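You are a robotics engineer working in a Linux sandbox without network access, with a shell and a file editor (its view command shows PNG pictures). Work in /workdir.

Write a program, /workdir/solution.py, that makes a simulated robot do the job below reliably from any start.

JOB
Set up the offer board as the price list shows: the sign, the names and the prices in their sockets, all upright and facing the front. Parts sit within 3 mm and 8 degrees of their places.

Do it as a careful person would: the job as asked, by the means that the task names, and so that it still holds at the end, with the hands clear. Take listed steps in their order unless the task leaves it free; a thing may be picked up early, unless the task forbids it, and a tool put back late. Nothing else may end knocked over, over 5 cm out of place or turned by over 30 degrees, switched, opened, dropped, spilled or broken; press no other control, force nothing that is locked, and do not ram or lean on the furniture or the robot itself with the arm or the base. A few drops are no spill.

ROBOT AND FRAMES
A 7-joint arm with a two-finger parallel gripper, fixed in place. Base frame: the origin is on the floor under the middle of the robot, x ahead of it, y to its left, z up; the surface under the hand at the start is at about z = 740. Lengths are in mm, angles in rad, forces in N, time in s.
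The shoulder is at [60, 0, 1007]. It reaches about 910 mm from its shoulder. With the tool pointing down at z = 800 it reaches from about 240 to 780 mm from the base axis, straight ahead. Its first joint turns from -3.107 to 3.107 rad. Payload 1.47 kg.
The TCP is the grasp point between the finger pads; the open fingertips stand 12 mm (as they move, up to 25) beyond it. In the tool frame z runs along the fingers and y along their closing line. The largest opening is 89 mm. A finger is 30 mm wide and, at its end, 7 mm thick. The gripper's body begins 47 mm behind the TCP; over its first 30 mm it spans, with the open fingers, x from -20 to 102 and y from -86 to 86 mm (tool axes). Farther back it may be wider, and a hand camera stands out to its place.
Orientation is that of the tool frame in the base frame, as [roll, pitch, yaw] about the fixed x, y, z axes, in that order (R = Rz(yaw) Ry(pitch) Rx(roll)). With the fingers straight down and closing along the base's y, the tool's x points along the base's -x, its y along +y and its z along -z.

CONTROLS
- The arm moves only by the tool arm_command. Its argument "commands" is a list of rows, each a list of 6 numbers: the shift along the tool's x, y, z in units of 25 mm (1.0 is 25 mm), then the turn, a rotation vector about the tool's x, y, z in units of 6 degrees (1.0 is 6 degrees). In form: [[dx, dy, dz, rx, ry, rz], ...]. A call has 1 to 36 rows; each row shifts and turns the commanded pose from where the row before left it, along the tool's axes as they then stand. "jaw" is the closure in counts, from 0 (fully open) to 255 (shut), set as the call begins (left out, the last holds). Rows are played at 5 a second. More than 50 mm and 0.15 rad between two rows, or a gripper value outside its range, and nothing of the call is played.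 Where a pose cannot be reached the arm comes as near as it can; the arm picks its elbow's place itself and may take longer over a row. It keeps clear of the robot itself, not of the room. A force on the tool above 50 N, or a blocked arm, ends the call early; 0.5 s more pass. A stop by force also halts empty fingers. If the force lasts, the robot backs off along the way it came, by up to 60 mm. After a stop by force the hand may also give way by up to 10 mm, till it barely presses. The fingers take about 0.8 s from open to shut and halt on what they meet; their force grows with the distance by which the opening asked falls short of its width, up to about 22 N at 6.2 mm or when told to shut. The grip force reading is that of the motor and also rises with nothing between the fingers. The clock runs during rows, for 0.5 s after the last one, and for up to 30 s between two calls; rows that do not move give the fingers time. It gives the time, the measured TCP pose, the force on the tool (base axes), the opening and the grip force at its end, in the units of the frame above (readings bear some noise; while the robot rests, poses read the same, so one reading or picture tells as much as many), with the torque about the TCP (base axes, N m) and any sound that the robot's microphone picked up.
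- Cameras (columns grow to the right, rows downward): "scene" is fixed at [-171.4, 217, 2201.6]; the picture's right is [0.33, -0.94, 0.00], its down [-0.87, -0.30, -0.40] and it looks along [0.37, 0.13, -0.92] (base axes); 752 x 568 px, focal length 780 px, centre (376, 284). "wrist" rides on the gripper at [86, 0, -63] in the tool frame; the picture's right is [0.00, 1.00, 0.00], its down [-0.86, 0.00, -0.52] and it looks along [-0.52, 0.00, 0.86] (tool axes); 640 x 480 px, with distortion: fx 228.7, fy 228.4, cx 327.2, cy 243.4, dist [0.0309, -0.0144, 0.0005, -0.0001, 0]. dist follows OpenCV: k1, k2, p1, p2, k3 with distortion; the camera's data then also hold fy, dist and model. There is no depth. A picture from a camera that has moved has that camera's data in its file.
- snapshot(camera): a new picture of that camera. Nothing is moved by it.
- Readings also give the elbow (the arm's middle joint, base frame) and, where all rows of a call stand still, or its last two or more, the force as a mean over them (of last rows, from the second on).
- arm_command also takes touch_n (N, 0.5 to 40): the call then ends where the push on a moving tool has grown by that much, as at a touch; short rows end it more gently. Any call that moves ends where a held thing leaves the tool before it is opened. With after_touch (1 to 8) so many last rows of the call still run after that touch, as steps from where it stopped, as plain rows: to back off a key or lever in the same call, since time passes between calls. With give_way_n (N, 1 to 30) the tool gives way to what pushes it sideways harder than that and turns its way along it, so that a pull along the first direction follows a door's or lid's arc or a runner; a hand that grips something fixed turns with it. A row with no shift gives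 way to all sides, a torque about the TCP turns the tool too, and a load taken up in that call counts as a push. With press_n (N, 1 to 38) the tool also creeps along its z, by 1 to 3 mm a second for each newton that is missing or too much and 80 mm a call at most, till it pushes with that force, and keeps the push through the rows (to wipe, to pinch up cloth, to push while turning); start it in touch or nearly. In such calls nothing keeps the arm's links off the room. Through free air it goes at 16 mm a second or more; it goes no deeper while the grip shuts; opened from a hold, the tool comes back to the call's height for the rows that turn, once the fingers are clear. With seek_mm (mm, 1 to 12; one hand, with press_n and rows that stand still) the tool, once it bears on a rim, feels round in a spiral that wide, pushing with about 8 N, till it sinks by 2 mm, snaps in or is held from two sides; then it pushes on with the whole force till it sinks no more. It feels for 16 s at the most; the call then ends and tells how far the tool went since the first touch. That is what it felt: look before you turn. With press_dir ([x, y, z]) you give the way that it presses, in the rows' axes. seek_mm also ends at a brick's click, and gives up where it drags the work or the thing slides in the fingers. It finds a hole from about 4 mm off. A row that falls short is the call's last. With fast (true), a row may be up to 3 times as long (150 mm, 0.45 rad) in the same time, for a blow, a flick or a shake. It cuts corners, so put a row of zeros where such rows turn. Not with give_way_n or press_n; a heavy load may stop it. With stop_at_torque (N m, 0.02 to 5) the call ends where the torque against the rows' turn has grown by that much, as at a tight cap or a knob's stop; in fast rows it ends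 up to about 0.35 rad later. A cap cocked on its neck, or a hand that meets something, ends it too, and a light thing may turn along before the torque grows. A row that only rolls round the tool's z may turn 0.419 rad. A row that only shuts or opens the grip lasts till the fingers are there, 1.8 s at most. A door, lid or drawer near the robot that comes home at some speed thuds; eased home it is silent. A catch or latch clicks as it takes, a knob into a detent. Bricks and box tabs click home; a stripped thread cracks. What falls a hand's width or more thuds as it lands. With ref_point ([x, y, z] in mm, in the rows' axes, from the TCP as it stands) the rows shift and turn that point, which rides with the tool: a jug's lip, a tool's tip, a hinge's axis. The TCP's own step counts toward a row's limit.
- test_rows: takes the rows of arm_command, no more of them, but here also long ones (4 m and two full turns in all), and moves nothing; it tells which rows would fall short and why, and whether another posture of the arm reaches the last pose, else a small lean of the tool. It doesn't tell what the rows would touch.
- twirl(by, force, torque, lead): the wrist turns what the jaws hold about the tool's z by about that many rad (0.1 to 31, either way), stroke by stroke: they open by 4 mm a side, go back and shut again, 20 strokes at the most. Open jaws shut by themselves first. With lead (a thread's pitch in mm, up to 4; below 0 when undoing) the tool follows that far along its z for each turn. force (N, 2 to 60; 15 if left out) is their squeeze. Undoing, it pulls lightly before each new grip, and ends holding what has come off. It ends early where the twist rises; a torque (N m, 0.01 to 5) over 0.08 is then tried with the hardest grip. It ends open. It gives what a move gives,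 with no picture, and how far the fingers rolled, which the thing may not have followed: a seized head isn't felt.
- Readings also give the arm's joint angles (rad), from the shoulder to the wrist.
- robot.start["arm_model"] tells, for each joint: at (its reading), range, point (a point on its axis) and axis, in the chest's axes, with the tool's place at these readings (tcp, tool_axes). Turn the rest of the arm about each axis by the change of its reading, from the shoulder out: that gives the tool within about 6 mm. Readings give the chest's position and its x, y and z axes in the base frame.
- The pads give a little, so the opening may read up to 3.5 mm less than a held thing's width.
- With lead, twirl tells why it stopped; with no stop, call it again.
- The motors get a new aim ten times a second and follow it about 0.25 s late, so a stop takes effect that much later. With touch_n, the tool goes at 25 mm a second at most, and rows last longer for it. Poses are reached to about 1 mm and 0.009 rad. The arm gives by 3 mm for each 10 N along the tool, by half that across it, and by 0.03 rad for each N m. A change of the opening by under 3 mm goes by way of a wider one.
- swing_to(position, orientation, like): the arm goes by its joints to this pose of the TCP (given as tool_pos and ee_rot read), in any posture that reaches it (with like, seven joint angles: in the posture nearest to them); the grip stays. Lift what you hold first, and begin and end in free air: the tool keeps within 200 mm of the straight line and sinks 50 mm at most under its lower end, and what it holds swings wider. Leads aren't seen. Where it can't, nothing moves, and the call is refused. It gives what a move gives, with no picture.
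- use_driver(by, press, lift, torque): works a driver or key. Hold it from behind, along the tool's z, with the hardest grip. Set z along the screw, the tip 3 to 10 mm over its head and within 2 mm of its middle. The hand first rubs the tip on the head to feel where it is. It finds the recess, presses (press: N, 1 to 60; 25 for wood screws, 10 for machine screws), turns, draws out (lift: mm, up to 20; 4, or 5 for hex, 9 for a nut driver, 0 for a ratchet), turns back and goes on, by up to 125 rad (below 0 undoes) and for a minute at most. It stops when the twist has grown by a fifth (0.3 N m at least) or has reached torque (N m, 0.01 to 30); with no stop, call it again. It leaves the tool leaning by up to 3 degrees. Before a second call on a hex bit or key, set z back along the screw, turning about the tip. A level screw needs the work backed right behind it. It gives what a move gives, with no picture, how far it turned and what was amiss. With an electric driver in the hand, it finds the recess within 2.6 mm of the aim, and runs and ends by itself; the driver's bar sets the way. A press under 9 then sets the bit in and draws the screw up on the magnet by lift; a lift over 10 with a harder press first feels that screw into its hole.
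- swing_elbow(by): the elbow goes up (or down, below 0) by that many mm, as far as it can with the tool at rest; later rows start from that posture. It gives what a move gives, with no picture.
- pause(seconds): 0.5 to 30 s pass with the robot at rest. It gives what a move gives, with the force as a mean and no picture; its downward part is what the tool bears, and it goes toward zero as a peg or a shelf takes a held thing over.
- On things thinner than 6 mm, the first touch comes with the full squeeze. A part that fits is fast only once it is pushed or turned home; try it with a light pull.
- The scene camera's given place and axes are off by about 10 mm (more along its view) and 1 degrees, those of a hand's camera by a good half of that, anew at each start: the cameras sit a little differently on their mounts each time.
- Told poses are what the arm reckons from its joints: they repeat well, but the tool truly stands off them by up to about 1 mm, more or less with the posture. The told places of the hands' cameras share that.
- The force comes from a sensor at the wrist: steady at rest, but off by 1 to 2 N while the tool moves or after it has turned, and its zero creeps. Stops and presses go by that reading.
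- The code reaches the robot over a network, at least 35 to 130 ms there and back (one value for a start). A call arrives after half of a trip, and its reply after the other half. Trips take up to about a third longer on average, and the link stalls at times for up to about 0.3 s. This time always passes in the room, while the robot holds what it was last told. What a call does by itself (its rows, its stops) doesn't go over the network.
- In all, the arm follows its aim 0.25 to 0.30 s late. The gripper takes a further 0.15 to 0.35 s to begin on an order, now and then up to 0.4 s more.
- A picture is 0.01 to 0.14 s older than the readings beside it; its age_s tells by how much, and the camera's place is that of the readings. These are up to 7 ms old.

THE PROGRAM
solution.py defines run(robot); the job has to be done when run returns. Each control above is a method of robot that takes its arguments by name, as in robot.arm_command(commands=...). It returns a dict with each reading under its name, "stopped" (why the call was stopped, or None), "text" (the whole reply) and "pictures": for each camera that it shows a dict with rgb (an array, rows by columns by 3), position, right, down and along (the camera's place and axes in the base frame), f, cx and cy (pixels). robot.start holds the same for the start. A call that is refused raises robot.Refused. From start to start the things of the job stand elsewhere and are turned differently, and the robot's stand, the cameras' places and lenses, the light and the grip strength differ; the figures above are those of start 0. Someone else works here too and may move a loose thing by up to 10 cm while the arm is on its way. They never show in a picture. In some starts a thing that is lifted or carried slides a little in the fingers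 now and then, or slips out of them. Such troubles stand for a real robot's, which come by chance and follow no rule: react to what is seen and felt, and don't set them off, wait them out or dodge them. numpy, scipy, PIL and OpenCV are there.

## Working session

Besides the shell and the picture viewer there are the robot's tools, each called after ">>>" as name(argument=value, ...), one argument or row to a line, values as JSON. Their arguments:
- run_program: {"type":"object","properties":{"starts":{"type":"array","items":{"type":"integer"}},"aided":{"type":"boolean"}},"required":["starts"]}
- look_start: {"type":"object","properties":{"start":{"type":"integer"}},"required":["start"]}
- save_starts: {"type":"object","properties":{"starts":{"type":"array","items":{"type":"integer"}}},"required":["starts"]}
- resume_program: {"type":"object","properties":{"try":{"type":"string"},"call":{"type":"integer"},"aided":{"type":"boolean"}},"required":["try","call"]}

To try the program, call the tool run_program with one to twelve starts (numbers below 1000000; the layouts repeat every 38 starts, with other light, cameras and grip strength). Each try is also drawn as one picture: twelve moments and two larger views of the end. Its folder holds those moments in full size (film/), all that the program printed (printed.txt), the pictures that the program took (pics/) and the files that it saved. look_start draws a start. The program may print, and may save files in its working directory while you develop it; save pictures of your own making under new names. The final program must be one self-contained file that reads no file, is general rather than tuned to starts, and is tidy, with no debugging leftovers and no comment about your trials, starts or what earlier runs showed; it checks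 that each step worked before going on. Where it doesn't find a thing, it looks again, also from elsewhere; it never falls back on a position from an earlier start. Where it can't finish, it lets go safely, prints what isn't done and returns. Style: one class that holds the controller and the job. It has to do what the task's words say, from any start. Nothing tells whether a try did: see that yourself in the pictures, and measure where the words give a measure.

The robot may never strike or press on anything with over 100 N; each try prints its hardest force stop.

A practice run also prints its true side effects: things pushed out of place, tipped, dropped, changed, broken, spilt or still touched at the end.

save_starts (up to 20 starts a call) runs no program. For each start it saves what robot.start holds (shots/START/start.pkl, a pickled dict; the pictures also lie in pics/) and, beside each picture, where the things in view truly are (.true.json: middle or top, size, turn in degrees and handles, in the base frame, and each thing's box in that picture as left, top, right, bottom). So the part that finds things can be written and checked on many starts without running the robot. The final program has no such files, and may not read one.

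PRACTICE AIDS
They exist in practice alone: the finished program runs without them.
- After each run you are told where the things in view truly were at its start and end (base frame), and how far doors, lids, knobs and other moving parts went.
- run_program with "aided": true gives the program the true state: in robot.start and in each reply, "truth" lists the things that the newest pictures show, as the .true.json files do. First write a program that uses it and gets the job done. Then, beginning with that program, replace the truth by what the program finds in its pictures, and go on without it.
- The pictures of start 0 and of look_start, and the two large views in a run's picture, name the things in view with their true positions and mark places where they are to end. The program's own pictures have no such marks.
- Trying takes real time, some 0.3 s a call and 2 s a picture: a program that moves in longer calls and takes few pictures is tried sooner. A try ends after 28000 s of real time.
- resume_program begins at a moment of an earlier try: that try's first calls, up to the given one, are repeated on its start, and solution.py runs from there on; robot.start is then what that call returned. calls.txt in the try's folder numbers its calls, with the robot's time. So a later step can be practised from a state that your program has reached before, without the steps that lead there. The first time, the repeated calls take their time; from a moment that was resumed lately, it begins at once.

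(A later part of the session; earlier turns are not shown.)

```bash
cd /workdir && sed -n 1,420p src/40_job.py
```

```text
# ---------------------------------------------------------------- the controller and the job

class OfferBoardJob:
    def __init__(self, robot):
        self.robot = robot
        self.reading = robot.start
        self.opening = OPEN
        self.held = None
        self.mount, self.calibrated, self.wood = np.eye(4), False, None
        self.table_z = TABLE_Z
        self.board = self.stand = self.basket = None
        self.trays, self.parts, self.views = [], [], []
        self.wanted = [None] * len(SOCKETS)

    # ------------------------------------------------------------ the arm

    @property
    def tool(self):
        return pose(self.reading["tool_pos"], Rotation.from_euler("xyz", self.reading["ee_rot"]).as_matrix())

    def forward(self, angles):
        """For rows of joint angles: the tool's pose, and a point on each joint's axis with that axis."""
        model, chest = self.robot.start["arm_model"], np.array(self.robot.start["chest position"])
        axes, shift, points, ways = np.tile(np.eye(3), (len(angles), 1, 1)), 0, [], []
        for point, way, change in zip(model["point"] + chest, unit(np.array(model["axis"])), (angles - model["at"]).T):
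            points.append(axes @ point + shift)
            ways.append(axes @ way)
            axes = Rotation.from_rotvec(ways[-1] * change[:, None]).as_matrix() @ axes
            shift = points[-1] - axes @ point
        tool_axes_at_start = Rotation.from_matrix(np.array(model["tool_axes"]).T).as_matrix()
        return pose(axes @ (model["tcp"] + chest) + shift, axes @ tool_axes_at_start), np.stack(points, 1), np.stack(ways, 1)

    def inverse(self, tools):
        """Joint angles with the elbow up for poses of the tool, and whether they reach those with room to spare."""
        azimuth = np.radians(heading(tools[:, :3, 3] - 200 * tools[:, :3, 2] - SHOULDER))
        angles, free = np.tile([0, 0.3, 0, 1.7, 0, 1.1, 0], (len(tools), 1)), [0, 1, 3, 4, 5, 6]
        angles[:, 0], angles[:, 6] = azimuth, azimuth - np.radians(heading(tools[:, :3, 1]) + 90)
        for _ in range(25):
            reached, points, ways = self.forward(angles)
            error = np.c_[(tools - reached)[:, :3, 3] / 300,
                          Rotation.from_matrix(tools[:, :3, :3] @ np.swapaxes(reached[:, :3, :3], 1, 2)).as_rotvec()]
            if abs(error).max() < 1e-3:
                break
            slopes = np.concatenate([np.cross(ways, reached[:, None, :3, 3] - points) / 300, ways], 2)[:, free]
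            step = np.linalg.solve(slopes @ np.swapaxes(slopes, 1, 2) + 1e-3 * np.eye(6), slopes @ error[..., None])[..., 0]
            angles[:, free] += step / np.maximum(1, abs(step).max(1) / 0.4)[:, None]
        angles[:, 6] = (angles[:, 6] + np.pi) % (2 * np.pi) - np.pi
        low, high = np.array(self.robot.start["arm_model"]["range"]).T
        within = ((angles > low + 0.1) & (angles < high - 0.1)).all(1) & (angles[:, 3] < 2.8)
        return angles, within & (abs(error).max(1) < 3e-3)

    def reachable(self, tools, obstacles):
        """Which poses the arm reaches with its forearm and wrist clear of the obstacles, and the joint angles."""
        angles, good = self.inverse(tools)
        points = self.forward(angles)[1]
        limb = np.stack([(points[:, 3] + points[:, 5]) / 2, points[:, 5], points[:, 6]], 1)
        for frame, half in obstacles:
            good &= box_distance(limb, frame, half).min(1) > 65
        return good, angles

    def carried(self, opening=None):
        """The hand and what it holds, as boxes in the tool's frame."""
        if self.held is not None:
            return hand_boxes(self.held.width) + [(self.held.in_hand, HALF[self.held.kind])]
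        return hand_boxes(self.opening if opening is None else opening)

    def rows_through(self, waypoints, stride=40.0):
        rows, here = [], self.tool
        for goal in waypoints:
            step = step_between(here, goal)
            count = int(max(np.linalg.norm(step[:3]) / stride, np.linalg.norm(step[3:]) / 0.14)) + 1
            poses = [nudged(here, step * k / count) for k in range(count + 1)]
            rows += [(step_between(a, b) / np.repeat((25, np.radians(6)), 3)).tolist() for a, b in zip(poses, poses[1:])]
            here = goal
        return rows

    def play(self, rows, **options):
        """Plays rows and tells whether a touch ended them. Anything else that stops the arm is a mishap."""
        for first in range(0, len(rows), 36):
            self.reading = self.robot.arm_command(commands=rows[first:first + 36], **options)
            stopped = self.reading["stopped"]
            if self.held is not None and self.reading["grip_width"] < self.held.width - 6:
                self.held = None
                raise RuntimeError("the part slipped out of the fingers")
            if stopped:
                if "touch_n" not in options:
                    raise RuntimeError(f"the arm was stopped: {stopped}")
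                return True
        return False

    def move(self, *waypoints, stride=40.0, **options):
        return self.play(self.rows_through(waypoints, stride), **options)

    def set_opening(self, opening):
        if abs(opening - self.opening) > 0.5:
            still = 2 + int(abs(opening - self.reading["grip_width"]) / 25)
            self.opening = opening
            self.play([[0.0] * 6] * still, jaw=int(np.clip(round((OPEN - opening) / 0.347), 0, 255)))

    def route(self, goal, angles):
        """Waypoints to a pose: up, across as low as is safe for what stands about, and down."""
        start, now = self.tool, np.array(self.reading["joint angles"])
        count = int(max(abs(angles - now).max() / 0.11, apart(start, goal)[0] / 30)) + 2
        path = self.forward(np.linspace(now, angles, count))[0]
        path[:, 2, 3] = np.linspace(start[2, 3], goal[2, 3], count)
        path[0], path[-1] = start, goal
        obstacles, carried = self.obstacles() + self.airspace(), self.carried()
        low = np.arange(count)
        while len(low):
            low = low[(clearance(path[low], carried, obstacles) < 15) & (path[low, 2, 3] < self.table_z + 480)]
            path[low, 2, 3] += 10
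        heights = path[:, 2, 3]
        heights = np.maximum.reduce([heights, np.r_[heights[1:], 0], np.r_[0, heights[:-1]]])
        path[:, 2, 3] = np.minimum(np.maximum.accumulate(heights), np.maximum.accumulate(heights[::-1])[::-1])
        return path

    def travel(self, goal, descend=True):
        """Goes to a pose, or stays above it at a height that is safe for the way there."""
        angles, good = self.inverse(goal[None])
        if not good[0]:
            raise RuntimeError("a pose is out of reach")
        path = self.route(goal, angles[0])
        goal = goal if descend else path[-1]
        waypoints = [path[0], *path, path[-1], goal, goal]
        rows = self.rows_through(waypoints)
        if len(rows) > 36 or "would fall short" not in self.robot.test_rows(commands=rows):
            self.play(rows)
        if apart(self.tool, goal) > (4, 0) or apart(self.tool, goal)[1] > 2:
            self.log("swing fallback", np.round(apart(self.tool, goal)), len(rows))  # DEV
            high = self.route(goal, angles[0])[:, 2, 3].max() + 50
            self.move(shifted(self.tool, (high - self.tool[2, 3]) * Z))
            self.swing(shifted(goal, (high - goal[2, 3]) * Z))
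            self.move(goal, goal)

    def swing(self, goal):
        low, high = np.array(self.robot.start["arm_model"]["range"]).T
        self.reading = self.robot.swing_to(position=goal[:3, 3].tolist(),
                                           orientation=Rotation.from_matrix(goal[:3, :3]).as_euler("xyz").tolist(),
                                           like=np.clip(self.inverse(goal[None])[0][0], low, high).tolist())
        if self.reading["stopped"]:
            raise RuntimeError(f"the arm was stopped: {self.reading['stopped']}")

    # ------------------------------------------------------------ what stands on the table

    def furniture(self):
        """The board, the price list and the basket, as boxes."""
        boxes = [] if self.board is None else board_boxes(self.board)
        if self.stand is not None:
            boxes += [box(self.stand @ SHEET, (-SHEET_HALF_WIDTH - 3, -3, -12), (SHEET_HALF_WIDTH + 3, SHEET_HEIGHT + 3, 3)),
                      box(self.stand, (-SHEET_HALF_WIDTH, 60, 0), (SHEET_HALF_WIDTH, 190, 100))]
        if self.basket is not None:
            x, y, z = BASKET
            boxes += [box(self.basket, (-x - 2, -y - 2, 0), (x + 2, y + 2, z + 3)),
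                      box(self.basket, (25 - x, 25 - y, 0), (x - 25, y - 25, z + 55))]
        return boxes

    def part_boxes(self, but=None):
        return [(part.pose, HALF[part.kind]) for part in self.parts if part is not but]

    def obstacles(self, but=None):
        boxes = [box(pose(self.table_z * Z), (-1500, -1500, -50), (1500, 1500, 0))] + self.furniture() + self.part_boxes(but)
        if self.board is not None:
            boxes += [(self.board @ pose(peg), np.full(3, 3.5)) for peg in PEGS]
        for tray in self.trays:
            x, y = tray.half
            boxes.append(box(tray.pose, (-x, -y, 0), (x, y, TRAY_FLOOR)))
            for side in (-1, 1):
                boxes += [box(tray.pose, (side * x, -y, 0), (side * (x - 5), y, TRAY_RIM)),
                          box(tray.pose, (-x, side * y, 0), (x, side * (y - 5), TRAY_RIM))]
        return boxes

    def airspace(self):
        """Room that a travelling hand keeps out of, as things may have been moved since they were seen."""
        boxes = [box(pose(self.table_z * Z), (-1500, -1500, 0), (1500, 1500, 48))]
        if self.board is not None:
            boxes.append(box(self.board, (-BOARD_HALF_WIDTH - 50, -120, 0), (BOARD_HALF_WIDTH + 50, 150, STEPS[3][2])))
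        return boxes

    def ground(self, point):
        """The height of the table or the tray at a place."""
        inside = any((abs(apply(np.linalg.inv(tray.pose), point)[:2]) < tray.half).all() for tray in self.trays)
        return self.table_z + TRAY_FLOOR * inside

    def socket_pose(self, socket, board=None):
        kind, x, y, top, depth = SOCKETS[socket]
        return (self.board if board is None else board) @ pose((x, y, top - depth + HALF[kind][2]))

    def seated(self, socket):
        return next((part for part in self.parts if part.socket == socket), None)

    # ------------------------------------------------------------ seeing

    def snapshot(self):
        view = make_view(self.robot.snapshot(camera="wrist")["pictures"]["wrist"], self.tool, self.reading["grip_width"])
        self.aim_view(view)
        return view

    def aim_view(self, view):
        """Gives the view the camera's calibrated pose and masks the hand."""
        view.pose = view.told @ self.mount
        hand = hand_boxes(view.opening, view.tool)[:10] + [box(view.tool, (-26, -51, -53), (28, 51, -47))]
        view.valid = view.framed & ~cover(view, hand, 1.5 if self.calibrated else 8)

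    def look(self):
        """Takes a picture and brings the board and the parts up to date with it."""
        view = self.snapshot()
        self.study(view)
        return view

    def study(self, view):
        view.maps = colours(view, wood_tint(view, self.wood))
        view.board = self.track_board(view)
        for kind in ("sign", "name", "digit"):
            self.track_parts(view, kind)

    def hiders(self, view, but=None):
        held = [] if self.held is None else [(view.tool @ self.held.in_hand, HALF[self.held.kind] + 3)]
        return self.part_boxes(but) + held

    def vantage(self, point, way, distance):
        """A pose from which the camera sees a point from a given side, or None."""
        azimuth = heading(point - SHOULDER)
        axes = np.array([tool_axes(azimuth + yaw, tilt) for yaw in range(-150, 151, 30) for tilt in (-15, 0, 15, 30, 45, 60)])
        tools = pose(point + distance * unit(way) - axes @ CAMERA, axes)
        sight = -unit(way) @ axes
        inward, aside = np.degrees(np.arctan2(-sight[:, 0], sight[:, 2])), np.degrees(np.arcsin(sight[:, 1]))
        obstacles = self.obstacles() + self.airspace()
        good, angles = self.reachable(tools, obstacles)
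        good &= (inward > -2) & (inward < 32) & (abs(aside) < 36) & (clearance(tools, self.carried(OPEN), obstacles) > 15)
        cost = abs(angles - self.reading["joint angles"]).sum(1) + abs(angles[:, 6]) / 2 + np.hypot(inward - 20, aside) / 20
        return tools[np.where(good, cost, np.inf).argmin()] if good.any() else None

    def look_at(self, point, way, distance):
        """Looks at a point from a given side, or from higher up and nearer the robot if that cannot be done."""
        homeward = unit((SHOULDER - point) * (1, 1, 0))
        for extra, drawn in ((0, 0), (40, 0), (40, 0.3), (90, 0.3), (90, 0.7), (160, 0.7), (220, 1.5)):
            tool = self.vantage(point, unit(way) + drawn * (homeward + Z), distance + extra)
            if tool is not None:
                self.travel(tool)
                return self.look()
        raise RuntimeError("there is no place to look from")

    # ------------------------------------------------------------ seeing the board

    def search_board(self, view, middle, reach, yaws):
        light = np.log(cv2.GaussianBlur(view.rgb.max(2), (0, 0), 1.0) + 4.0) - 4
        held = self.hiders(view)[len(self.parts):]
        image = np.dstack([np.ones_like(light), light, light ** 2]) * (view.valid & ~cover(view, held))[..., None]
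        filled = {part.socket for part in self.parts}
        return sweep(lambda points: sample(image, project(view, points)), board_pattern(filled), board_score,
                     (*middle[:2], self.table_z), reach, 5, yaws)

    def fit_board(self, view, start, spread, reaches):
        hiders = self.hiders(view)[len(self.parts):] + [
            (part.pose if part.socket is None else self.socket_pose(part.socket, start), HALF[part.kind]) for part in self.parts]
        return fit_pose(start, [view], [shade(view)], lambda _, frame: board_edges(view, frame, hiders), spread, reaches)

    def locate_board(self, view, near=None):
        """The board's pose in one view, searched for widely, or None."""
        if near is None:
            _, x, y, yaw = self.search_board(view, on_level(view, (320, 170), self.table_z)[0], 380, range(0, 360, 6))
        else:
            _, x, y, yaw = self.search_board(view, near[:3, 3], 140, heading(near[:3, 0]) + np.arange(-48, 49, 4))
        _, x, y, yaw = self.search_board(view, (x, y), 15, yaw + np.arange(-6, 6.1, 1.5))
        lean = 0.002 if self.calibrated else 0.01
        board, support, count = self.fit_board(view, level_pose(x, y, self.table_z, yaw),
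                                               (10, 10, 1 if self.calibrated else 10, lean, lean, 0.1), (7, 7, 5, 4, 3, 2, 1.5))
        return board if support > 0.6 and count > 80 else None

    def track_board(self, view):
        """The board's pose as this view shows it, or None. If it has been moved, the parts in it go along."""
        if len(board_edges(view, self.board, self.hiders(view)).points) < 40:
            return None
        board, support, count = self.fit_board(view, self.board, (3, 3, 1, 0.002, 0.002, 0.02), (5, 4, 3, 2, 1.5))
        self.log("  board", round(support, 2), count, step_between(self.board, board) * [1, 1, 1, 57, 57, 57])  # DEV
        if support < 0.6:
            board = self.locate_board(view, self.board)
            self.log("  board searched", board if board is None else step_between(self.board, board) * [1, 1, 1, 57, 57, 57])  # DEV
            if board is None:
                return None
        overhead = np.linalg.norm((view.pose - board)[:2, 3]) < 220
        if overhead or apart(board, self.board)[0] > 8:
            self.board = level_pose(*board[:2, 3], self.table_z, heading(board[:3, 0]))
            for part in self.parts:
                if part.socket is not None:
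                    part.pose = self.socket_pose(part.socket)
        return board

    def calibrate(self, sightings):
        """Finds the camera's true place on the hand from (view, pose of the board in it). Tells whether they agree."""
        targets = []
        for view, board in sightings:
            edges = board_edges(view, board, [])
            offset, contrast, slope = match_edges(view, shade(view), edges, 1.5)
            local, seen = (apply(np.linalg.inv(frame), edges.points) for frame in (board, view.pose))
            weight = np.sqrt(edge_weights(offset, contrast, 1.5) * 100 / len(offset))
            targets.append((view.told, local, seen, slope @ view.pose[:3, :3], offset, weight))
        start = level_pose(*sightings[-1][1][:2, 3], self.table_z, heading(sightings[-1][1][:3, 0]))

        def misfit(values):
            board, errors = nudged(start, np.r_[values[6:9], 0, 0, values[9]]), []
            for told, local, seen, slope, offset, weight in targets:
                moved = apply(np.linalg.inv(told @ nudged(self.mount, values)) @ board, local)
                errors.append((np.sum((moved * seen[:, 2:] / moved[:, 2:] - seen) * slope, 1) - offset) * weight)
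            return np.r_[np.concatenate(errors), values[8] * 1.5, values[:6] / (10, 10, 10, 0.01, 0.01, 0.01)]

        fit = least_squares(misfit, np.zeros(10), x_scale="jac")
        self.log("calibrate", len(sightings), np.sqrt(np.mean(fit.fun ** 2)).round(2), fit.x[:6] * [1, 1, 1, 1e3, 1e3, 1e3])  # DEV
        if np.sqrt(np.mean(fit.fun ** 2)) > 0.35:
            return False
        self.mount, self.calibrated = nudged(self.mount, fit.x), True
        self.board = nudged(start, np.r_[fit.x[6:9], 0, 0, fit.x[9]])
        self.table_z = self.board[2, 3]
        return True

    # ------------------------------------------------------------ seeing the parts

    @staticmethod
    def share_in_sight(view, frame, kind, hiders):
        points = apply(frame, PART_EDGES[kind][:, 0] * 0.8)
        points = points[points[:, 2] >= frame[2, 3]]
        return np.mean(in_sight(view, points) & ~screened(points, view.pose[:3, 3], hiders))

    def fit_part(self, view, kind, start, hiders):
        """Fits a resting part to a view. Gives the pose and a score, of nearly 2 at best."""
        up = abs(start[2, :3])
        start = shifted(start, (self.ground(start[:3, 3]) + up @ HALF[kind] - start[2, 3]) * Z)
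        frame, support, _ = fit_pose(start, [view], [view.plain], lambda _, frame: part_edges(view, frame, kind, hiders),
                                     np.r_[6 - 5.7 * up, 0.003 + 0.2 * up], (4, 3, 2, 2, 1.5))
        return levelled(frame), support + outline_scores(view, view.image, kind, frame[:3, :3], frame[None, :3, 3])[0]

    def note(self, part, view, frame, score, hiders):
        """Adds a sighting to what is known of a part: its pose, its label and which way round it is."""
        frame = min((frame @ flip for flip in FLIPS), key=lambda other: apart(part.pose, other)[1])
        distance = np.linalg.norm((frame - view.pose)[:3, 3])
        if distance < 1.3 * part.distance or apart(part.pose, frame)[0] > 5:
            part.pose, part.distance, part.score = frame, distance, score
        if score > 1.3:
            part.votes += read_part(view, frame, part.kind, hiders)
        votes = part.votes + 0.1 * np.array([[(part.pose @ flip)[2, 2]] for flip in FLIPS])
        flip, label = np.unravel_index(votes.argmax(), votes.shape)
        part.pose, part.votes = part.pose @ FLIPS[flip], part.votes[np.arange(4) ^ flip]
        sure = part.votes[0, label] > 0.8 and part.votes[0, label] - np.delete(part.votes, label).max() > 0.45
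        part.label = LABELS[part.kind][label] if sure else None

    def track_parts(self, view, kind):
        """Refits the loose parts of a kind, forgets those that are gone, and adds those that are new."""
        view.image = cv2.GaussianBlur(np.dstack([getattr(view.maps, kind), view.maps.bright]), (0, 0), 1.0)
        view.plain = shade(view, PLAIN_CHANNELS[kind])
        furniture, doubted = self.furniture(), []
        for part in [part for part in self.parts if part.kind == kind and part.socket is None]:
            hiders = furniture + self.hiders(view, part)
            distance = np.linalg.norm((part.pose - view.pose)[:3, 3])
            if distance > 600 or self.share_in_sight(view, part.pose, kind, hiders) < 0.8:
                continue
            frame, score = self.fit_part(view, kind, part.pose, hiders)
            colour = sample(view.image, project(view, apply(part.pose, PART_EDGES[kind][:, 0] * 0.7)))[:, 0].mean()
            if score > (1.3 if part.label else 1.55):
                self.note(part, view, frame, score, hiders)
            elif colour < 0.15 or distance < max(1.1 * part.distance, 240):
                doubted.append(part)
        self.parts = [part for part in self.parts if not any(part is other for other in doubted)]
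        for frame, score in self.new_sightings(view, kind):
            part = next((old for old in doubted if min(sum(apart(old.pose @ flip, frame)) for flip in FLIPS) < 15), None)
            if part is None:
                part = Record(kind=kind, pose=frame, votes=np.zeros((4, len(LABELS[kind]))), distance=np.inf, socket=None, looks=0)
                part.looks = max([old.looks for old in doubted if apart(old.pose, frame)[0] < 25], default=0)
            doubted = [old for old in doubted if old is not part]
            part.distance = np.inf
            self.note(part, view, frame, score, furniture + self.hiders(view))
            self.parts.append(part)
            self.log("  new", kind, part.label, self.show(part.pose), round(score, 2), round(part.distance))  # DEV
        for part in doubted:  # DEV
            self.log("  gone", kind, part.label, self.show(part.pose))  # DEV

    def new_sightings(self, view, kind):
        """Yields the pose and the score of each part that a patch of unexplained colour shows."""
        maps, level = view.maps, self.table_z + HALF[kind][2]
        seeds = {"sign": maps.red, "name": maps.white, "digit": maps.digit}[kind] > 0.5
        seeds = cv2.morphologyEx(seeds.astype(np.uint8), cv2.MORPH_CLOSE, np.ones((3, 3))) > 0
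        seeds &= view.valid & ~cover(view, self.furniture(), 4) & ~cover(view, self.hiders(view), 5)
        count, patches, stats, _ = cv2.connectedComponentsWithStats(seeds.astype(np.uint8))
        for index in sorted(range(1, count), key=lambda index: -stats[index, cv2.CC_STAT_AREA])[:40]:
            patch = (patches == index) & ~cover(view, self.hiders(view), 5)
            for _ in range(4):
                pixels = np.argwhere(patch)[:, ::-1]
                if len(pixels) < 12:
                    break
                middle = on_level(view, np.median(pixels, 0), level)[0]
                area = abs(np.linalg.det(np.diff(project(view, middle + [X, 0 * X, Y]), axis=0)))
                share = len(pixels) / area / (4 * HALF[kind][0] * HALF[kind][1])
                if not 0.3 < share < 25 or not self.on_table(view, middle, kind):
                    break
                if kind == "digit" and maps.red[patch].mean() > 0.7:
                    break
                hiders = self.furniture() + self.hiders(view)
                spread = pixels + np.r_[project(view, middle) - project(view, middle + HALF[kind][2] * Z)] * (kind == "name")
                starts = search_part(view, view.image, kind, np.r_[pixels, spread], self.ground(middle))
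                frame, score = max((self.fit_part(view, kind, start, hiders) for start in starts),
                                   key=lambda fit: fit[1] + 0.15 * abs(fit[0][2, 2]))
                whole = self.share_in_sight(view, frame, kind, hiders) > 0.8
                if not whole or score < 0.9 or box_gaps(frame[None], HALF[kind][None], *map(np.array, zip(*hiders))).min() < -6:
                    break
                yield frame, score
                patch &= ~cover(view, [(frame, HALF[kind])], 5)

    def on_table(self, view, point, kind):
        """Whether a place is within reach, near enough to be seen well, and has the table or a tray round it."""
        if not 150 < np.linalg.norm((point - SHOULDER)[:2]) < 950 or np.linalg.norm(point - view.pose[:3, 3]) > 750:
            return False
        ring = np.r_[point[:2], self.table_z] + turn(Z, np.arange(0, 360, 15)) @ X * (HALF[kind][0] + 25)
        ring = ring[in_sight(view, ring) & ~screened(ring + Z, view.pose[:3, 3], self.furniture())]
        wood = sample(view.maps.wood, project(view, ring)) > 0.5
        return len(ring) > 3 and np.mean(wood | [self.ground(other) > self.table_z for other in ring]) > 0.3

    # ------------------------------------------------------------ getting to know the table

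    def survey_view(self, radius, azimuth, z, tilt):
```

```bash
cd /workdir && sed -n 420,790p src/40_job.py; cat dev.py build.py off.py pv.py
```

```text
    def survey_view(self, radius, azimuth, z, tilt):
        self.swing(pose(polar(radius, azimuth, z), tool_axes(azimuth, tilt)))
        self.views.append(self.snapshot())
        return self.views[-1]

    def find_furniture(self):
        for view in self.views:
            self.aim_view(view)
            view.maps = colours(view, wood_tint(view, self.wood))
        middle, hiders = np.r_[self.board[:2, 3], self.table_z], board_boxes(self.board)
        self.stand, self.basket = find_list(self.views, middle, hiders), find_basket(self.views, middle, hiders)
        self.trays = [tray for tray in (find_tray(self.views, colour, middle, hiders) for colour in TRAYS) if tray]
        self.log("furniture", [f if f is None else self.show(f) for f in (self.stand, self.basket)], len(self.trays))  # DEV

    def survey(self):
        """Finds the board and the furniture, calibrates the camera, reads the list and finds the parts."""
        self.move(shifted(self.tool, max(1150 - self.tool[2, 3], 0) * Z))
        sightings = []
        for number, (azimuth, tilt) in enumerate(((65, 28), (25, 28), (-15, 28), (-55, 35), (5, 45), (45, 45), (105, 35))):
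            if number > 2 and sightings:
                break
            view = self.survey_view(440, azimuth, 1180, tilt)
            board = self.locate_board(view)
            if board is not None:
                sightings.append((view, board))
                self.board, self.wood = board, wood_tint(view)
        if not sightings:
            raise RuntimeError("the offer board was not found")
        for number, aside in enumerate((-25, 25, 65, -65)):
            self.survey_view(500, heading(self.board[:3, 3] - SHOULDER) + aside, 1200, 58)
            if number > 0:
                self.find_furniture()
                if self.stand is not None and self.basket is not None:
                    break
        self.calibrate_on_board(sightings)
        self.find_furniture()
        self.read_prices()
        for view in self.views:
            if view.tool[2, 0] < 0.75:
                for kind in ("sign", "name", "digit"):
                    self.track_parts(view, kind)

    def calibrate_on_board(self, sightings):
        stations = ((85, 10, 215), (0, 32, 300), (-85, 5, 230), (-150, 0, 250), (-40, 25, 260), (40, 0, 280), (130, 10, 260),
                    (0, 15, 230), (-100, 15, 300), (60, 25, 320))
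        for number, (yaw, tilt, height) in enumerate(stations):
            axes = tool_axes(heading(self.board[:3, 3] - SHOULDER) + yaw, tilt)
            tool = pose(apply(self.board, (0, -20, 58 + height)) - axes @ CAMERA, axes)
            if not self.reachable(tool[None], self.obstacles())[0][0] or clearance(tool[None], self.carried(), self.obstacles()) < 30:
                continue
            self.travel(tool)
            view = self.snapshot()
            board = self.locate_board(view, self.board)
            if board is not None:
                self.board = board
                sightings.append((view, board))
            if number >= 3 and any(self.calibrate(sightings[first:]) for first in range(len(sightings) - 3)):
                return
        raise RuntimeError("the camera could not be calibrated on the board")

    def read_prices(self):
        for aside, distance in ((0, 380), (-25, 330), (25, 330), (None, None)):
            labels = [None] if self.stand is None else read_list(self.views, self.stand)
            if None not in labels:
                self.wanted = labels + list(LABELS["sign"])
                return
            if aside is None or self.stand is None:
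                raise RuntimeError("the price list could not be read")
            way = self.stand[:3, :3] @ turn(Z, aside) @ (0, -1, 1.2)
            self.views.append(self.look_at(apply(self.stand @ SHEET, (0, 140, 0)), way, distance))
            self.find_furniture()

    # ------------------------------------------------------------ finding a part

    def examine(self, part):
        """Looks at a part from where its print is most likely to show."""
        top, front = part.pose[:3, 2], -part.pose[:3, 1]
        printed = front if part.kind == "sign" else top + front * 0.5 * (abs(top[2]) < 0.5 or top[2] < 0)
        aside = printed * (1, 1, 0)
        if np.linalg.norm(aside) < 0.3:
            aside = 0.25 * unit((SHOULDER - part.pose[:3, 3]) * (1, 1, 0))
        way = Z + turn(Z, (0, 30, -30, 180, 90, -90)[part.looks % 6]) @ aside * (0.8 + 0.1 * part.looks)
        part.looks += 1
        self.set_opening(OPEN)
        self.log("examine", part.kind, self.show(part.pose), part.looks)  # DEV
        self.look_at(part.pose[:3, 3], way, 200)

    def find(self, kind, label):
        """A loose part with the label. Unread parts are examined first, then the table is searched anew."""
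        searches = [(radius, azimuth) for radius in (420, 640) for azimuth in (0, -35, -70, 35, 70, 100)]
        while True:
            loose = [part for part in self.parts if part.kind == kind and part.socket is None]
            matches = [part for part in loose if part.label == label]
            if matches:
                return min(matches, key=lambda part: np.linalg.norm((part.pose - self.board)[:2, 3]) - 300 * part.pose[2, 2])
            unread = [part for part in loose if part.label is None and part.looks < 6]
            index = LABELS[kind].index(label)
            if unread:
                self.examine(min(unread, key=lambda part: part.looks - part.votes[:, index].max() + part.votes.max()
                                 - part.score + apart(part.pose, self.tool)[0] / 500))
            elif searches:
                point = polar(*searches.pop(0), self.table_z)
                self.set_opening(OPEN)
                self.look_at(point, Z, 340)
            else:
                raise RuntimeError(f"no part '{label}' was found")

    # ------------------------------------------------------------ planning a move

    def fits(self, tools, openings, obstacles):
        """Which poses the hand reaches and leaves, at the given openings, without touching anything."""
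        good = np.zeros(len(tools), bool)
        for opening in np.unique(openings):
            chosen = np.flatnonzero(openings == opening)
            for way in (tools, backed(tools, 30), shifted(tools, 30 * Z), backed(tools, 70)):
                if len(chosen):
                    chosen = chosen[clearance(way[chosen], hand_boxes(opening), obstacles) > 2]
            good[chosen] = True
        for way in (tools, backed(tools, 70), shifted(tools, 70 * Z)):
            if good.any():
                good[good] = self.reachable(way[good], obstacles)[0]
        return good

    def takes(self, part, frame, costs, skew=0):
        """Yields ways to take a part at a pose, cheapest first and some at a time: grips, tool poses, openings.

        With a skew the pads close at an angle to the part and turn it into line.
        """
        grips, obstacles = all_grips(part.kind), self.obstacles(part)
        order = np.argsort(costs)[:min(np.isfinite(costs).sum(), 1200)]
        for first in range(0, len(order), 60):
            chosen = order[first:first + 60]
            tools = frame @ grips.poses[chosen]
            pads = pose(tools[:, :3, 3] + 15 * tools[:, :3, 2])
            tools = pads @ pose(axes=turn(Z, skew)) @ np.linalg.inv(pads) @ tools
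            span = grips.widths[chosen] / np.cos(np.radians(skew)) + 38 * np.tan(np.radians(abs(skew)))
            roomy = self.fits(tools, span + 18, obstacles)
            good = roomy.copy()
            good[~roomy] = self.fits(tools[~roomy], span[~roomy] + 8, obstacles)
            ranks = np.argsort(costs[chosen] + 0.4 * ~roomy)
            ranks = ranks[good[ranks]]
            if len(ranks):
                yield chosen[ranks], tools[ranks], (span + np.where(roomy, 18, 8))[ranks]

    def first_move(self, part, takes, target):
        """The first of the takes whose grip also serves to set the part down at the target, or None."""
        grips, obstacles = all_grips(part.kind), self.obstacles(part)
        for chosen, tools, openings in takes:
            good = np.flatnonzero(self.fits(target @ grips.poses[chosen], grips.widths[chosen] + 8, obstacles))
            if len(good):
                grip = chosen[good[0]]
                return Record(tool=tools[good[0]], opening=openings[good[0]], grip=grips.poses[grip], width=grips.widths[grip],
                              target=target, socket=None)
        return None

    def resting_costs(self, kind, frame):
        return grip_costs(kind, frame, frame[2, 3] - abs(frame[2, :3]) @ HALF[kind])

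    def socket_costs(self, kind, socket):
        grips = all_grips(kind)
        return 1.5 * grip_costs(kind, self.socket_pose(socket), self.table_z + SOCKETS[socket][3]) + (grips.widths > 20)

    def free_spots(self, part, near):
        """Open places on the table or in a tray, within easy reach, the best first."""
        things = np.concatenate([apply(frame, CORNERS * half) for frame, half in self.obstacles()[1:]])
        hull = cv2.convexHull(things[:, :2].astype(np.float32))
        spots = np.array([polar(radius, azimuth, 0) for radius in range(320, 621, 25) for azimuth in np.arange(-80, 110, 1500 / radius)])
        spots = spots[[cv2.pointPolygonTest(hull, (float(x), float(y)), True) > 40 for x, y, _ in spots]]
        spots[:, 2] = self.table_z + 11
        room = [np.min([box_distance(spots, frame, half) for frame, half in boxes], 0) for boxes in (
            [box for box in self.obstacles(part)[1:] if box[1][2] > TRAY_FLOOR / 2], self.furniture() + self.part_boxes(part))]
        merit = np.minimum(room[1], 110) - np.linalg.norm((spots - near)[:, :2], axis=1) / 8
        merit -= abs(np.linalg.norm((spots - SHOULDER)[:, :2], axis=1) - 460) / 5
        chosen = []
        for index in np.argsort(-merit):
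            if room[0][index] > 32 and all(np.linalg.norm(spots[index] - other) > 60 for other in chosen):
                chosen.append(spots[index])
        return chosen[:8]

    def stops(self, part, axes, near):
        """Yields poses in which a part may be stood down for a new grip."""
        obstacles = [box for box in self.obstacles(part)[1:] if box[1][2] > TRAY_FLOOR / 2]
        for spot in self.free_spots(part, near):
            spot[2] = self.ground(spot) + abs(axes[2]) @ HALF[part.kind]
            for yaw in heading(spot - SHOULDER) + np.array([0, 180, 45, -135, -45, 135, 90, -90]):
                frame = pose(spot, turn(Z, yaw) @ axes)
                if clearance(frame[None], [(np.eye(4), HALF[part.kind])], obstacles)[0] > 15:
                    yield frame

    def plan(self, part, socket):
        """The next move that brings a part nearer to its socket: into it, or else upright, or else onto its end."""
        kind, goal = part.kind, self.socket_pose(socket)
        grips, here, there = all_grips(kind), self.resting_costs(kind, part.pose), self.socket_costs(kind, socket)
        upright = self.resting_costs(kind, np.eye(4))
        for skews in ((0,), (-15, 15, -28, 28), (-40, 40)):
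            for skew in skews:
                move = self.first_move(part, self.takes(part, part.pose, grips.costs + here + there, skew), goal)
                if move is not None:
                    move.socket = socket
                    return move
            for (axes, onward), skew in itertools.product(((RESTS[0], there), (RESTS[2], upright), (RESTS[2].T, upright)), skews):
                between = self.resting_costs(kind, pose(axes=axes))
                takes = list(itertools.islice(self.takes(part, part.pose, grips.costs + here + between, skew), 2))
                if not takes or (axes is not RESTS[0] and part.pose[2, 2] > 0.5):
                    continue
                for stop in self.stops(part, axes, part.pose[:3, 3]):
                    move = self.first_move(part, takes, stop)
                    again = itertools.islice(self.takes(part, stop, grips.costs + between + onward), 2)
                    if move and (self.first_move(part, again, goal) if axes is RESTS[0] else next(again, None)):
                        return move
        raise RuntimeError(f"there is no way to take '{part.label}'")

    # ------------------------------------------------------------ handling a part

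    def approach(self, part, socket):
        """Brings the open hand near a part and gives the move as planned from a fresh look, or None if it is gone."""
        move = self.plan(part, socket)
        for _ in range(3):
            station = backed(move.tool, 70)
            wide = clearance(station[None], hand_boxes(70), self.obstacles())[0] > 6
            self.set_opening(max(move.opening, 70) if wide else move.opening)
            if sum(apart(self.tool, station)) > 25:
                self.travel(station)
            else:
                self.move(station, station)
            self.look()
            if part.label is None or not any(part is other for other in self.parts):
                return None
            move = self.plan(part, socket)
            if sum(apart(self.tool, backed(move.tool, 70))) < 25:
                break
        return move

    def pick(self, part, move):
        station = backed(move.tool, 70)
        if sum(apart(self.tool, station)) > 25:
            self.travel(station)
        self.set_opening(move.opening)
        self.move(backed(move.tool, 55))
        if self.move(move.tool, stride=5, touch_n=6) and apart(self.tool, move.tool)[0] > 2.5:
            self.move(station)
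            raise RuntimeError("the fingers met something on the way to the part")
        self.set_opening(0)
        self.parts = [other for other in self.parts if other is not part]
        self.log("picked", self.reading["grip_width"], move.width)  # DEV
        if abs(self.reading["grip_width"] - move.width + 1.5) > 3.5:
            self.set_opening(move.opening)
            self.move(station)
            raise RuntimeError("the part is not between the pads")
        part.in_hand, part.width, self.held = np.linalg.inv(move.grip), move.width, part
        self.move(shifted(self.tool, 25 * Z), stride=12)

    def check_hold(self, view):
        """Measures how the part lies in the fingers."""
        part = self.held
        closing = abs(part.in_hand[1, :3])
        fingers = [(frame, half - 0.8) for frame, half in hand_boxes(part.width + 1, view.tool)[:10]]
        bare = Record(**{**vars(view), "valid": view.framed})
        start = view.tool @ part.in_hand
        frame, support, count = fit_pose(start, [bare], [shade(view, PLAIN_CHANNELS[part.kind])],
                                         lambda _, frame: held_edges(bare, frame, part.kind, fingers),
                                         np.r_[2 - 1.5 * closing, 0.004 + 0.05 * closing], (6, 4, 3, 2, 2, 1.5))
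        self.log("  hold", round(support, 2), count, step_between(start, frame) * [1, 1, 1, 57, 57, 57])  # DEV
        if support > 0.5:
            part.in_hand = np.linalg.inv(view.tool) @ frame

    def line_up(self, socket):
        """Holds the part just above its socket. Gives its pose when seated, as the last picture shows the board."""
        rise = SOCKETS[socket][4] + 9
        self.travel(shifted(self.socket_pose(socket), rise * Z) @ np.linalg.inv(self.held.in_hand), descend=False)
        for _ in range(6):
            view = self.look()
            self.check_hold(view)
            if view.board is None:
                self.look_at(apply(self.board, (0, -20, 58)), Z, 330)
                self.travel(shifted(self.socket_pose(socket), rise * Z) @ np.linalg.inv(self.held.in_hand), descend=False)
                continue
            seat = self.socket_pose(socket, view.board)
            hover = shifted(seat, rise * Z) @ np.linalg.inv(self.held.in_hand)
            distance, angle = apart(self.tool, hover)
            self.log("  line up", step_between(self.tool, hover) * [1, 1, 1, 57, 57, 57])  # DEV
            if distance < 4 and angle < 3:
                self.move(hover, stride=5)
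                return seat
            if np.linalg.norm((hover - self.tool)[:2, 3]) > 15:
                self.travel(hover, descend=False)
            else:
                self.move(shifted(hover, max((self.tool - hover)[2, 3], 0) * Z), hover, hover, stride=25)
        raise RuntimeError("the part could not be lined up with its socket")

    def lower(self, target, beyond):
        """Lowers the held part until it touches. Gives how far above the target it stands."""
        self.move(shifted(self.tool, ((target - self.tool @ self.held.in_hand)[2, 3] - beyond) * Z), stride=2.5, touch_n=5)
        height = (self.tool @ self.held.in_hand - target)[2, 3]
        self.log("  lowered", round(height, 1), self.reading["stopped"], self.reading["ft_force"])  # DEV
        return height

    def release(self):
        part, self.held = self.held, None
        part.pose, part.distance = levelled(self.tool @ part.in_hand), 300
        self.parts.append(part)
        self.set_opening(part.width + 8)
        self.move(backed(self.tool, 30), backed(self.tool, 70), stride=15)
        return part

    def insert(self, socket):
        for _ in range(4):
            seat = self.line_up(socket)
            if self.lower(seat, 4) < 2.5:
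                part = self.release()
                part.socket, part.pose = socket, self.socket_pose(socket)
                return
            self.move(shifted(self.tool, 10 * Z))
        raise RuntimeError("the part does not go into its socket")

    def stand_down(self, target):
        """Stands the held part on the table or in a tray."""
        self.travel(shifted(target, 25 * Z) @ np.linalg.inv(self.held.in_hand), descend=False)
        self.check_hold(self.look())
        hover = shifted(target, 12 * Z) @ np.linalg.inv(self.held.in_hand)
        self.move(shifted(hover, max((self.tool - hover)[2, 3], 0) * Z), hover, stride=25)
        self.lower(target, 6)
        self.release()

    def serve(self, socket):
        """Makes one move towards filling a socket."""
        part = self.find(SOCKETS[socket][0], self.wanted[socket])
        self.log("serve", socket, part.label, self.show(part.pose))  # DEV
        move = self.approach(part, socket)
        if move is None:
            return
        self.log("move", self.show(part.pose), self.show(move.tool), "opening", round(move.opening), "to", move.socket,  # DEV
                 self.show(move.target @ move.grip), "grip", move.grip[:3, 3])  # DEV
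        self.pick(part, move)
        if move.socket is None:
            self.stand_down(move.target)
        else:
            self.insert(socket)

    def recover(self):
        """After a mishap: rises, puts down what is still held, and looks at what lies below."""
        below = np.r_[self.tool[:2, 3], self.table_z]
        self.move(shifted(self.tool, 40 * Z))
        if self.held is not None:
            raise RuntimeError("still holding")
        self.set_opening(OPEN)
        self.look_at(below, Z, 300)

    def run(self):
        self.survey()
        for socket in range(len(SOCKETS)):
            for _ in range(8):
                if self.seated(socket):
                    break
                try:
                    self.serve(socket)
                except RuntimeError as mishap:
                    print(f"'{self.wanted[socket]}': {mishap}")
                    self.log("MISHAP", mishap)  # DEV
                    self.recover()
        self.set_opening(OPEN)
        self.look_at(apply(self.board, (0, 0, 80)), self.board[:3, :3] @ (0, -0.5, 1), 280)


def run(robot):
    OfferBoardJob(robot).run()


# ---- practice only
import pickle, time, traceback
np.set_printoptions(precision=1, suppress=True, linewidth=200)
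def _show(frame):
    a = frame[:3, :3]
    return "[%.0f %.0f %.0f|yaw %.0f up %.2f %.2f %.2f]" % (*frame[:3, 3], heading(a[:, 0]) if abs(a[2, 0]) < .97 else heading(a[:, 1]) - 90, *a[2])
class _Spy:
    def __init__(s, robot): s.r = robot; s.start = robot.start; s.Refused = robot.Refused; s.calls = []; s.out = open('log.txt', 'w', buffering=1); s.time = 0; s.pic = 0
    def __getattr__(s, name):
        def call(**k):
            r = getattr(s.r, name)(**k)
            keep = {a: b for a, b in r.items() if a != 'pictures' or name == 'snapshot'}
            if name == 'snapshot':
                s.pic += 1
                keep['pictures'] = {c: {**p, 'rgb': cv2.imencode('.png', p['rgb'])[1]} for c, p in r['pictures'].items()}
                print('-- picture', s.pic, 'call', len(s.calls) + 1, 't', s.time, file=s.out)
            s.calls.append((name, k, keep)); s.time = r.get('time', s.time)
            if r.get('stopped') and 'touch_n' not in k: print('STOPPED', name, r['stopped'], file=s.out)
            if 'would fall short' in r: print('SHORT', r['would fall short'], file=s.out)
            extra = [l for l in r.get('text', '').split('\n') if 'sound' in l or 'heard' in l]
            if extra: print('SOUND', extra, file=s.out)
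            return r
        return call
def run(robot):
    spy = _Spy(robot)
    OfferBoardJob.log = lambda self, *a: print(*a, file=spy.out)
    OfferBoardJob.show = staticmethod(_show)
    t = time.process_time()
    try:
        OfferBoardJob(spy).run()
    except Exception:
        print(traceback.format_exc()[-700:]); print(traceback.format_exc(), file=spy.out)
    print('cpu %.0f s, robot %.0f s, %d pictures' % (time.process_time() - t, spy.time, spy.pic))
    pickle.dump(({a: b for a, b in robot.start.items() if a != 'pictures'}, spy.calls), open('calls.pkl', 'wb'))
import glob,sys,re
src=''.join(open(f).read() for f in sorted(glob.glob('/workdir/src/*.py')))
if len(sys.argv)>1 and sys.argv[1]=='final': src=''.join(l for l in src.splitlines(True) if not l.rstrip().endswith('# DEV'))
else: src+=open('/workdir/dev.py').read()
open('/workdir/solution.py','w').write(src)
compile(src,'solution.py','exec')
import glob, pickle, time, sys, types, json
import numpy as np
np.set_printoptions(precision=2,suppress=True,linewidth=200)
src=''.join(open(f).read() for f in sorted(glob.glob('/workdir/src/*.py')))
open('/workdir/job.py','w').write(src)
from job import *
from truths import *
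from mosaic import mosaic
def show(frame):
    a = frame[:3, :3]
    return "[%.0f %.0f %.0f|yaw %.0f up %.2f %.2f %.2f]" % (*frame[:3, 3], heading(a[:, 0]) if abs(a[2, 0]) < .97 else heading(a[:, 1]) - 90, *a[2])
OfferBoardJob.show=staticmethod(show); OfferBoardJob.log=lambda s,*a: print(*a) if getattr(s,'verbose',0) else None
def tool_of(r): return pose(r['tool_pos'],Rotation.from_euler('xyz',r['ee_rot']).as_matrix())
def load(st,run='005'):
    L=pickle.load(open(f'/workdir/runs/{run}_start{st}/log.pkl','rb'))
    J=OfferBoardJob(types.SimpleNamespace(start=start(st%38)))
    for t,r,s in L:
        if 'wrist' not in s['pictures'] or r is None: continue
        v=make_view(s['pictures']['wrist'],tool_of(r),r['grip_width']); v.tag=t; v.truth=s.get('truth'); J.aim_view(v); J.views.append(v)
    J.wood=wood_tint(J.views[1])
    for v in J.views: v.wood=wood_tint(v,J.wood)
    return J
def true_board(v):
    t=[t for t in v.truth if t['name']=='offer board'][0]; return np.array([*t['centre'][:2],t['yaw']])
def xyy(b): return np.array([b[0,3],b[1,3],heading(b[:3,0])])
SETS=(25,22,6,19,7,18,14,3)
ALL=SETS+(13,15,21,28,32,37)
def loadc(st):
    J=load(st,"005" if st in SETS else "006"); J.mount,J.board,J.table_z=pickle.load(open(f'/workdir/tmp/cal{st}.pkl','rb')); J.calibrated=True
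    for v in J.views: J.aim_view(v)
    return J
WORD=dict(zip('zero one two three four five six seven eight nine'.split(),'0123456789'))
def true_parts(st,v=None):
    """upright parts etc. from the union of start truth and the view's truth"""
    T=list(v.truth) if v is not None else []
    out=[]
    for t in T:
        n=t['name']
        if 'block' in n or 'sign' in n:
            kind='sign' if 'sign' in n else 'name' if 'name' in n else 'digit'
            label='SPECIAL OFFER' if kind=='sign' else n.replace(' name block','').upper() if kind=='name' else WORD[n.split()[1]]
            out.append(Record(kind=kind,label=label,tilt=t['tilt'],pose=level_pose(*t['centre'],t['yaw']),raw=t))
    return out
def true_thing(v,name):
    for t in v.truth:
        if t['name']==name: return t
def draw_box(im,v,frame,half,col,scale=1,org=(0,0)):
    P=(project(v,apply(frame,CORNERS*half))-org+.5)*scale-.5
    for i in range(8):
        for b in (1,2,4):
            if not i&b: cv2.line(im,tuple(np.round(P[i]*16).clip(-1e6,1e6).astype(int)),tuple(np.round(P[i|b]*16).clip(-1e6,1e6).astype(int)),col,1,cv2.LINE_AA,4)
def crop(v,point,r=40,scale=4,img=None):
    c=project(v,np.array(point)).round().astype(int)-r
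    src=v.rgb[...,::-1] if img is None else cv2.cvtColor((img*255).clip(0,255).astype(np.uint8),cv2.COLOR_GRAY2BGR)
    im=cv2.warpAffine(np.ascontiguousarray(src),np.float32([[1,0,-c[0]],[0,1,-c[1]]]),(2*r,2*r))
    return cv2.resize(im,None,fx=scale,fy=scale,interpolation=cv2.INTER_CUBIC),c
def replay_views(run):
    st,calls=pickle.load(open(f'/workdir/runs/{run}/calls.pkl','rb')); r=st; V=[None]
    for i,(name,k,rep) in enumerate(calls):
        if 'tool_pos' in rep: r=rep
        if name=='snapshot':
            p=dict(list(rep['pictures'].values())[0]); p['rgb']=cv2.imdecode(p['rgb'],1)
            v=make_view(p,tool_of(r),r['grip_width']); v.truth=rep.get('truth'); v.call=i+1; v.reading=r; V.append(v)
    return st,calls,V
def gam(v,g=.75): return (255*(v.rgb[...,::-1]/255.)**g).astype(np.uint8)
from off import *
run=sys.argv[1]; st,calls,V=replay_views(run); ks=[int(a) for a in sys.argv[2:]]
mosaic([gam(V[k]) for k in ks],'tmp/a.png',min(3,len(ks)) if len(ks)!=4 else 2,1.0 if len(ks)>4 or len(ks)==3 else 1.3,ks)
```

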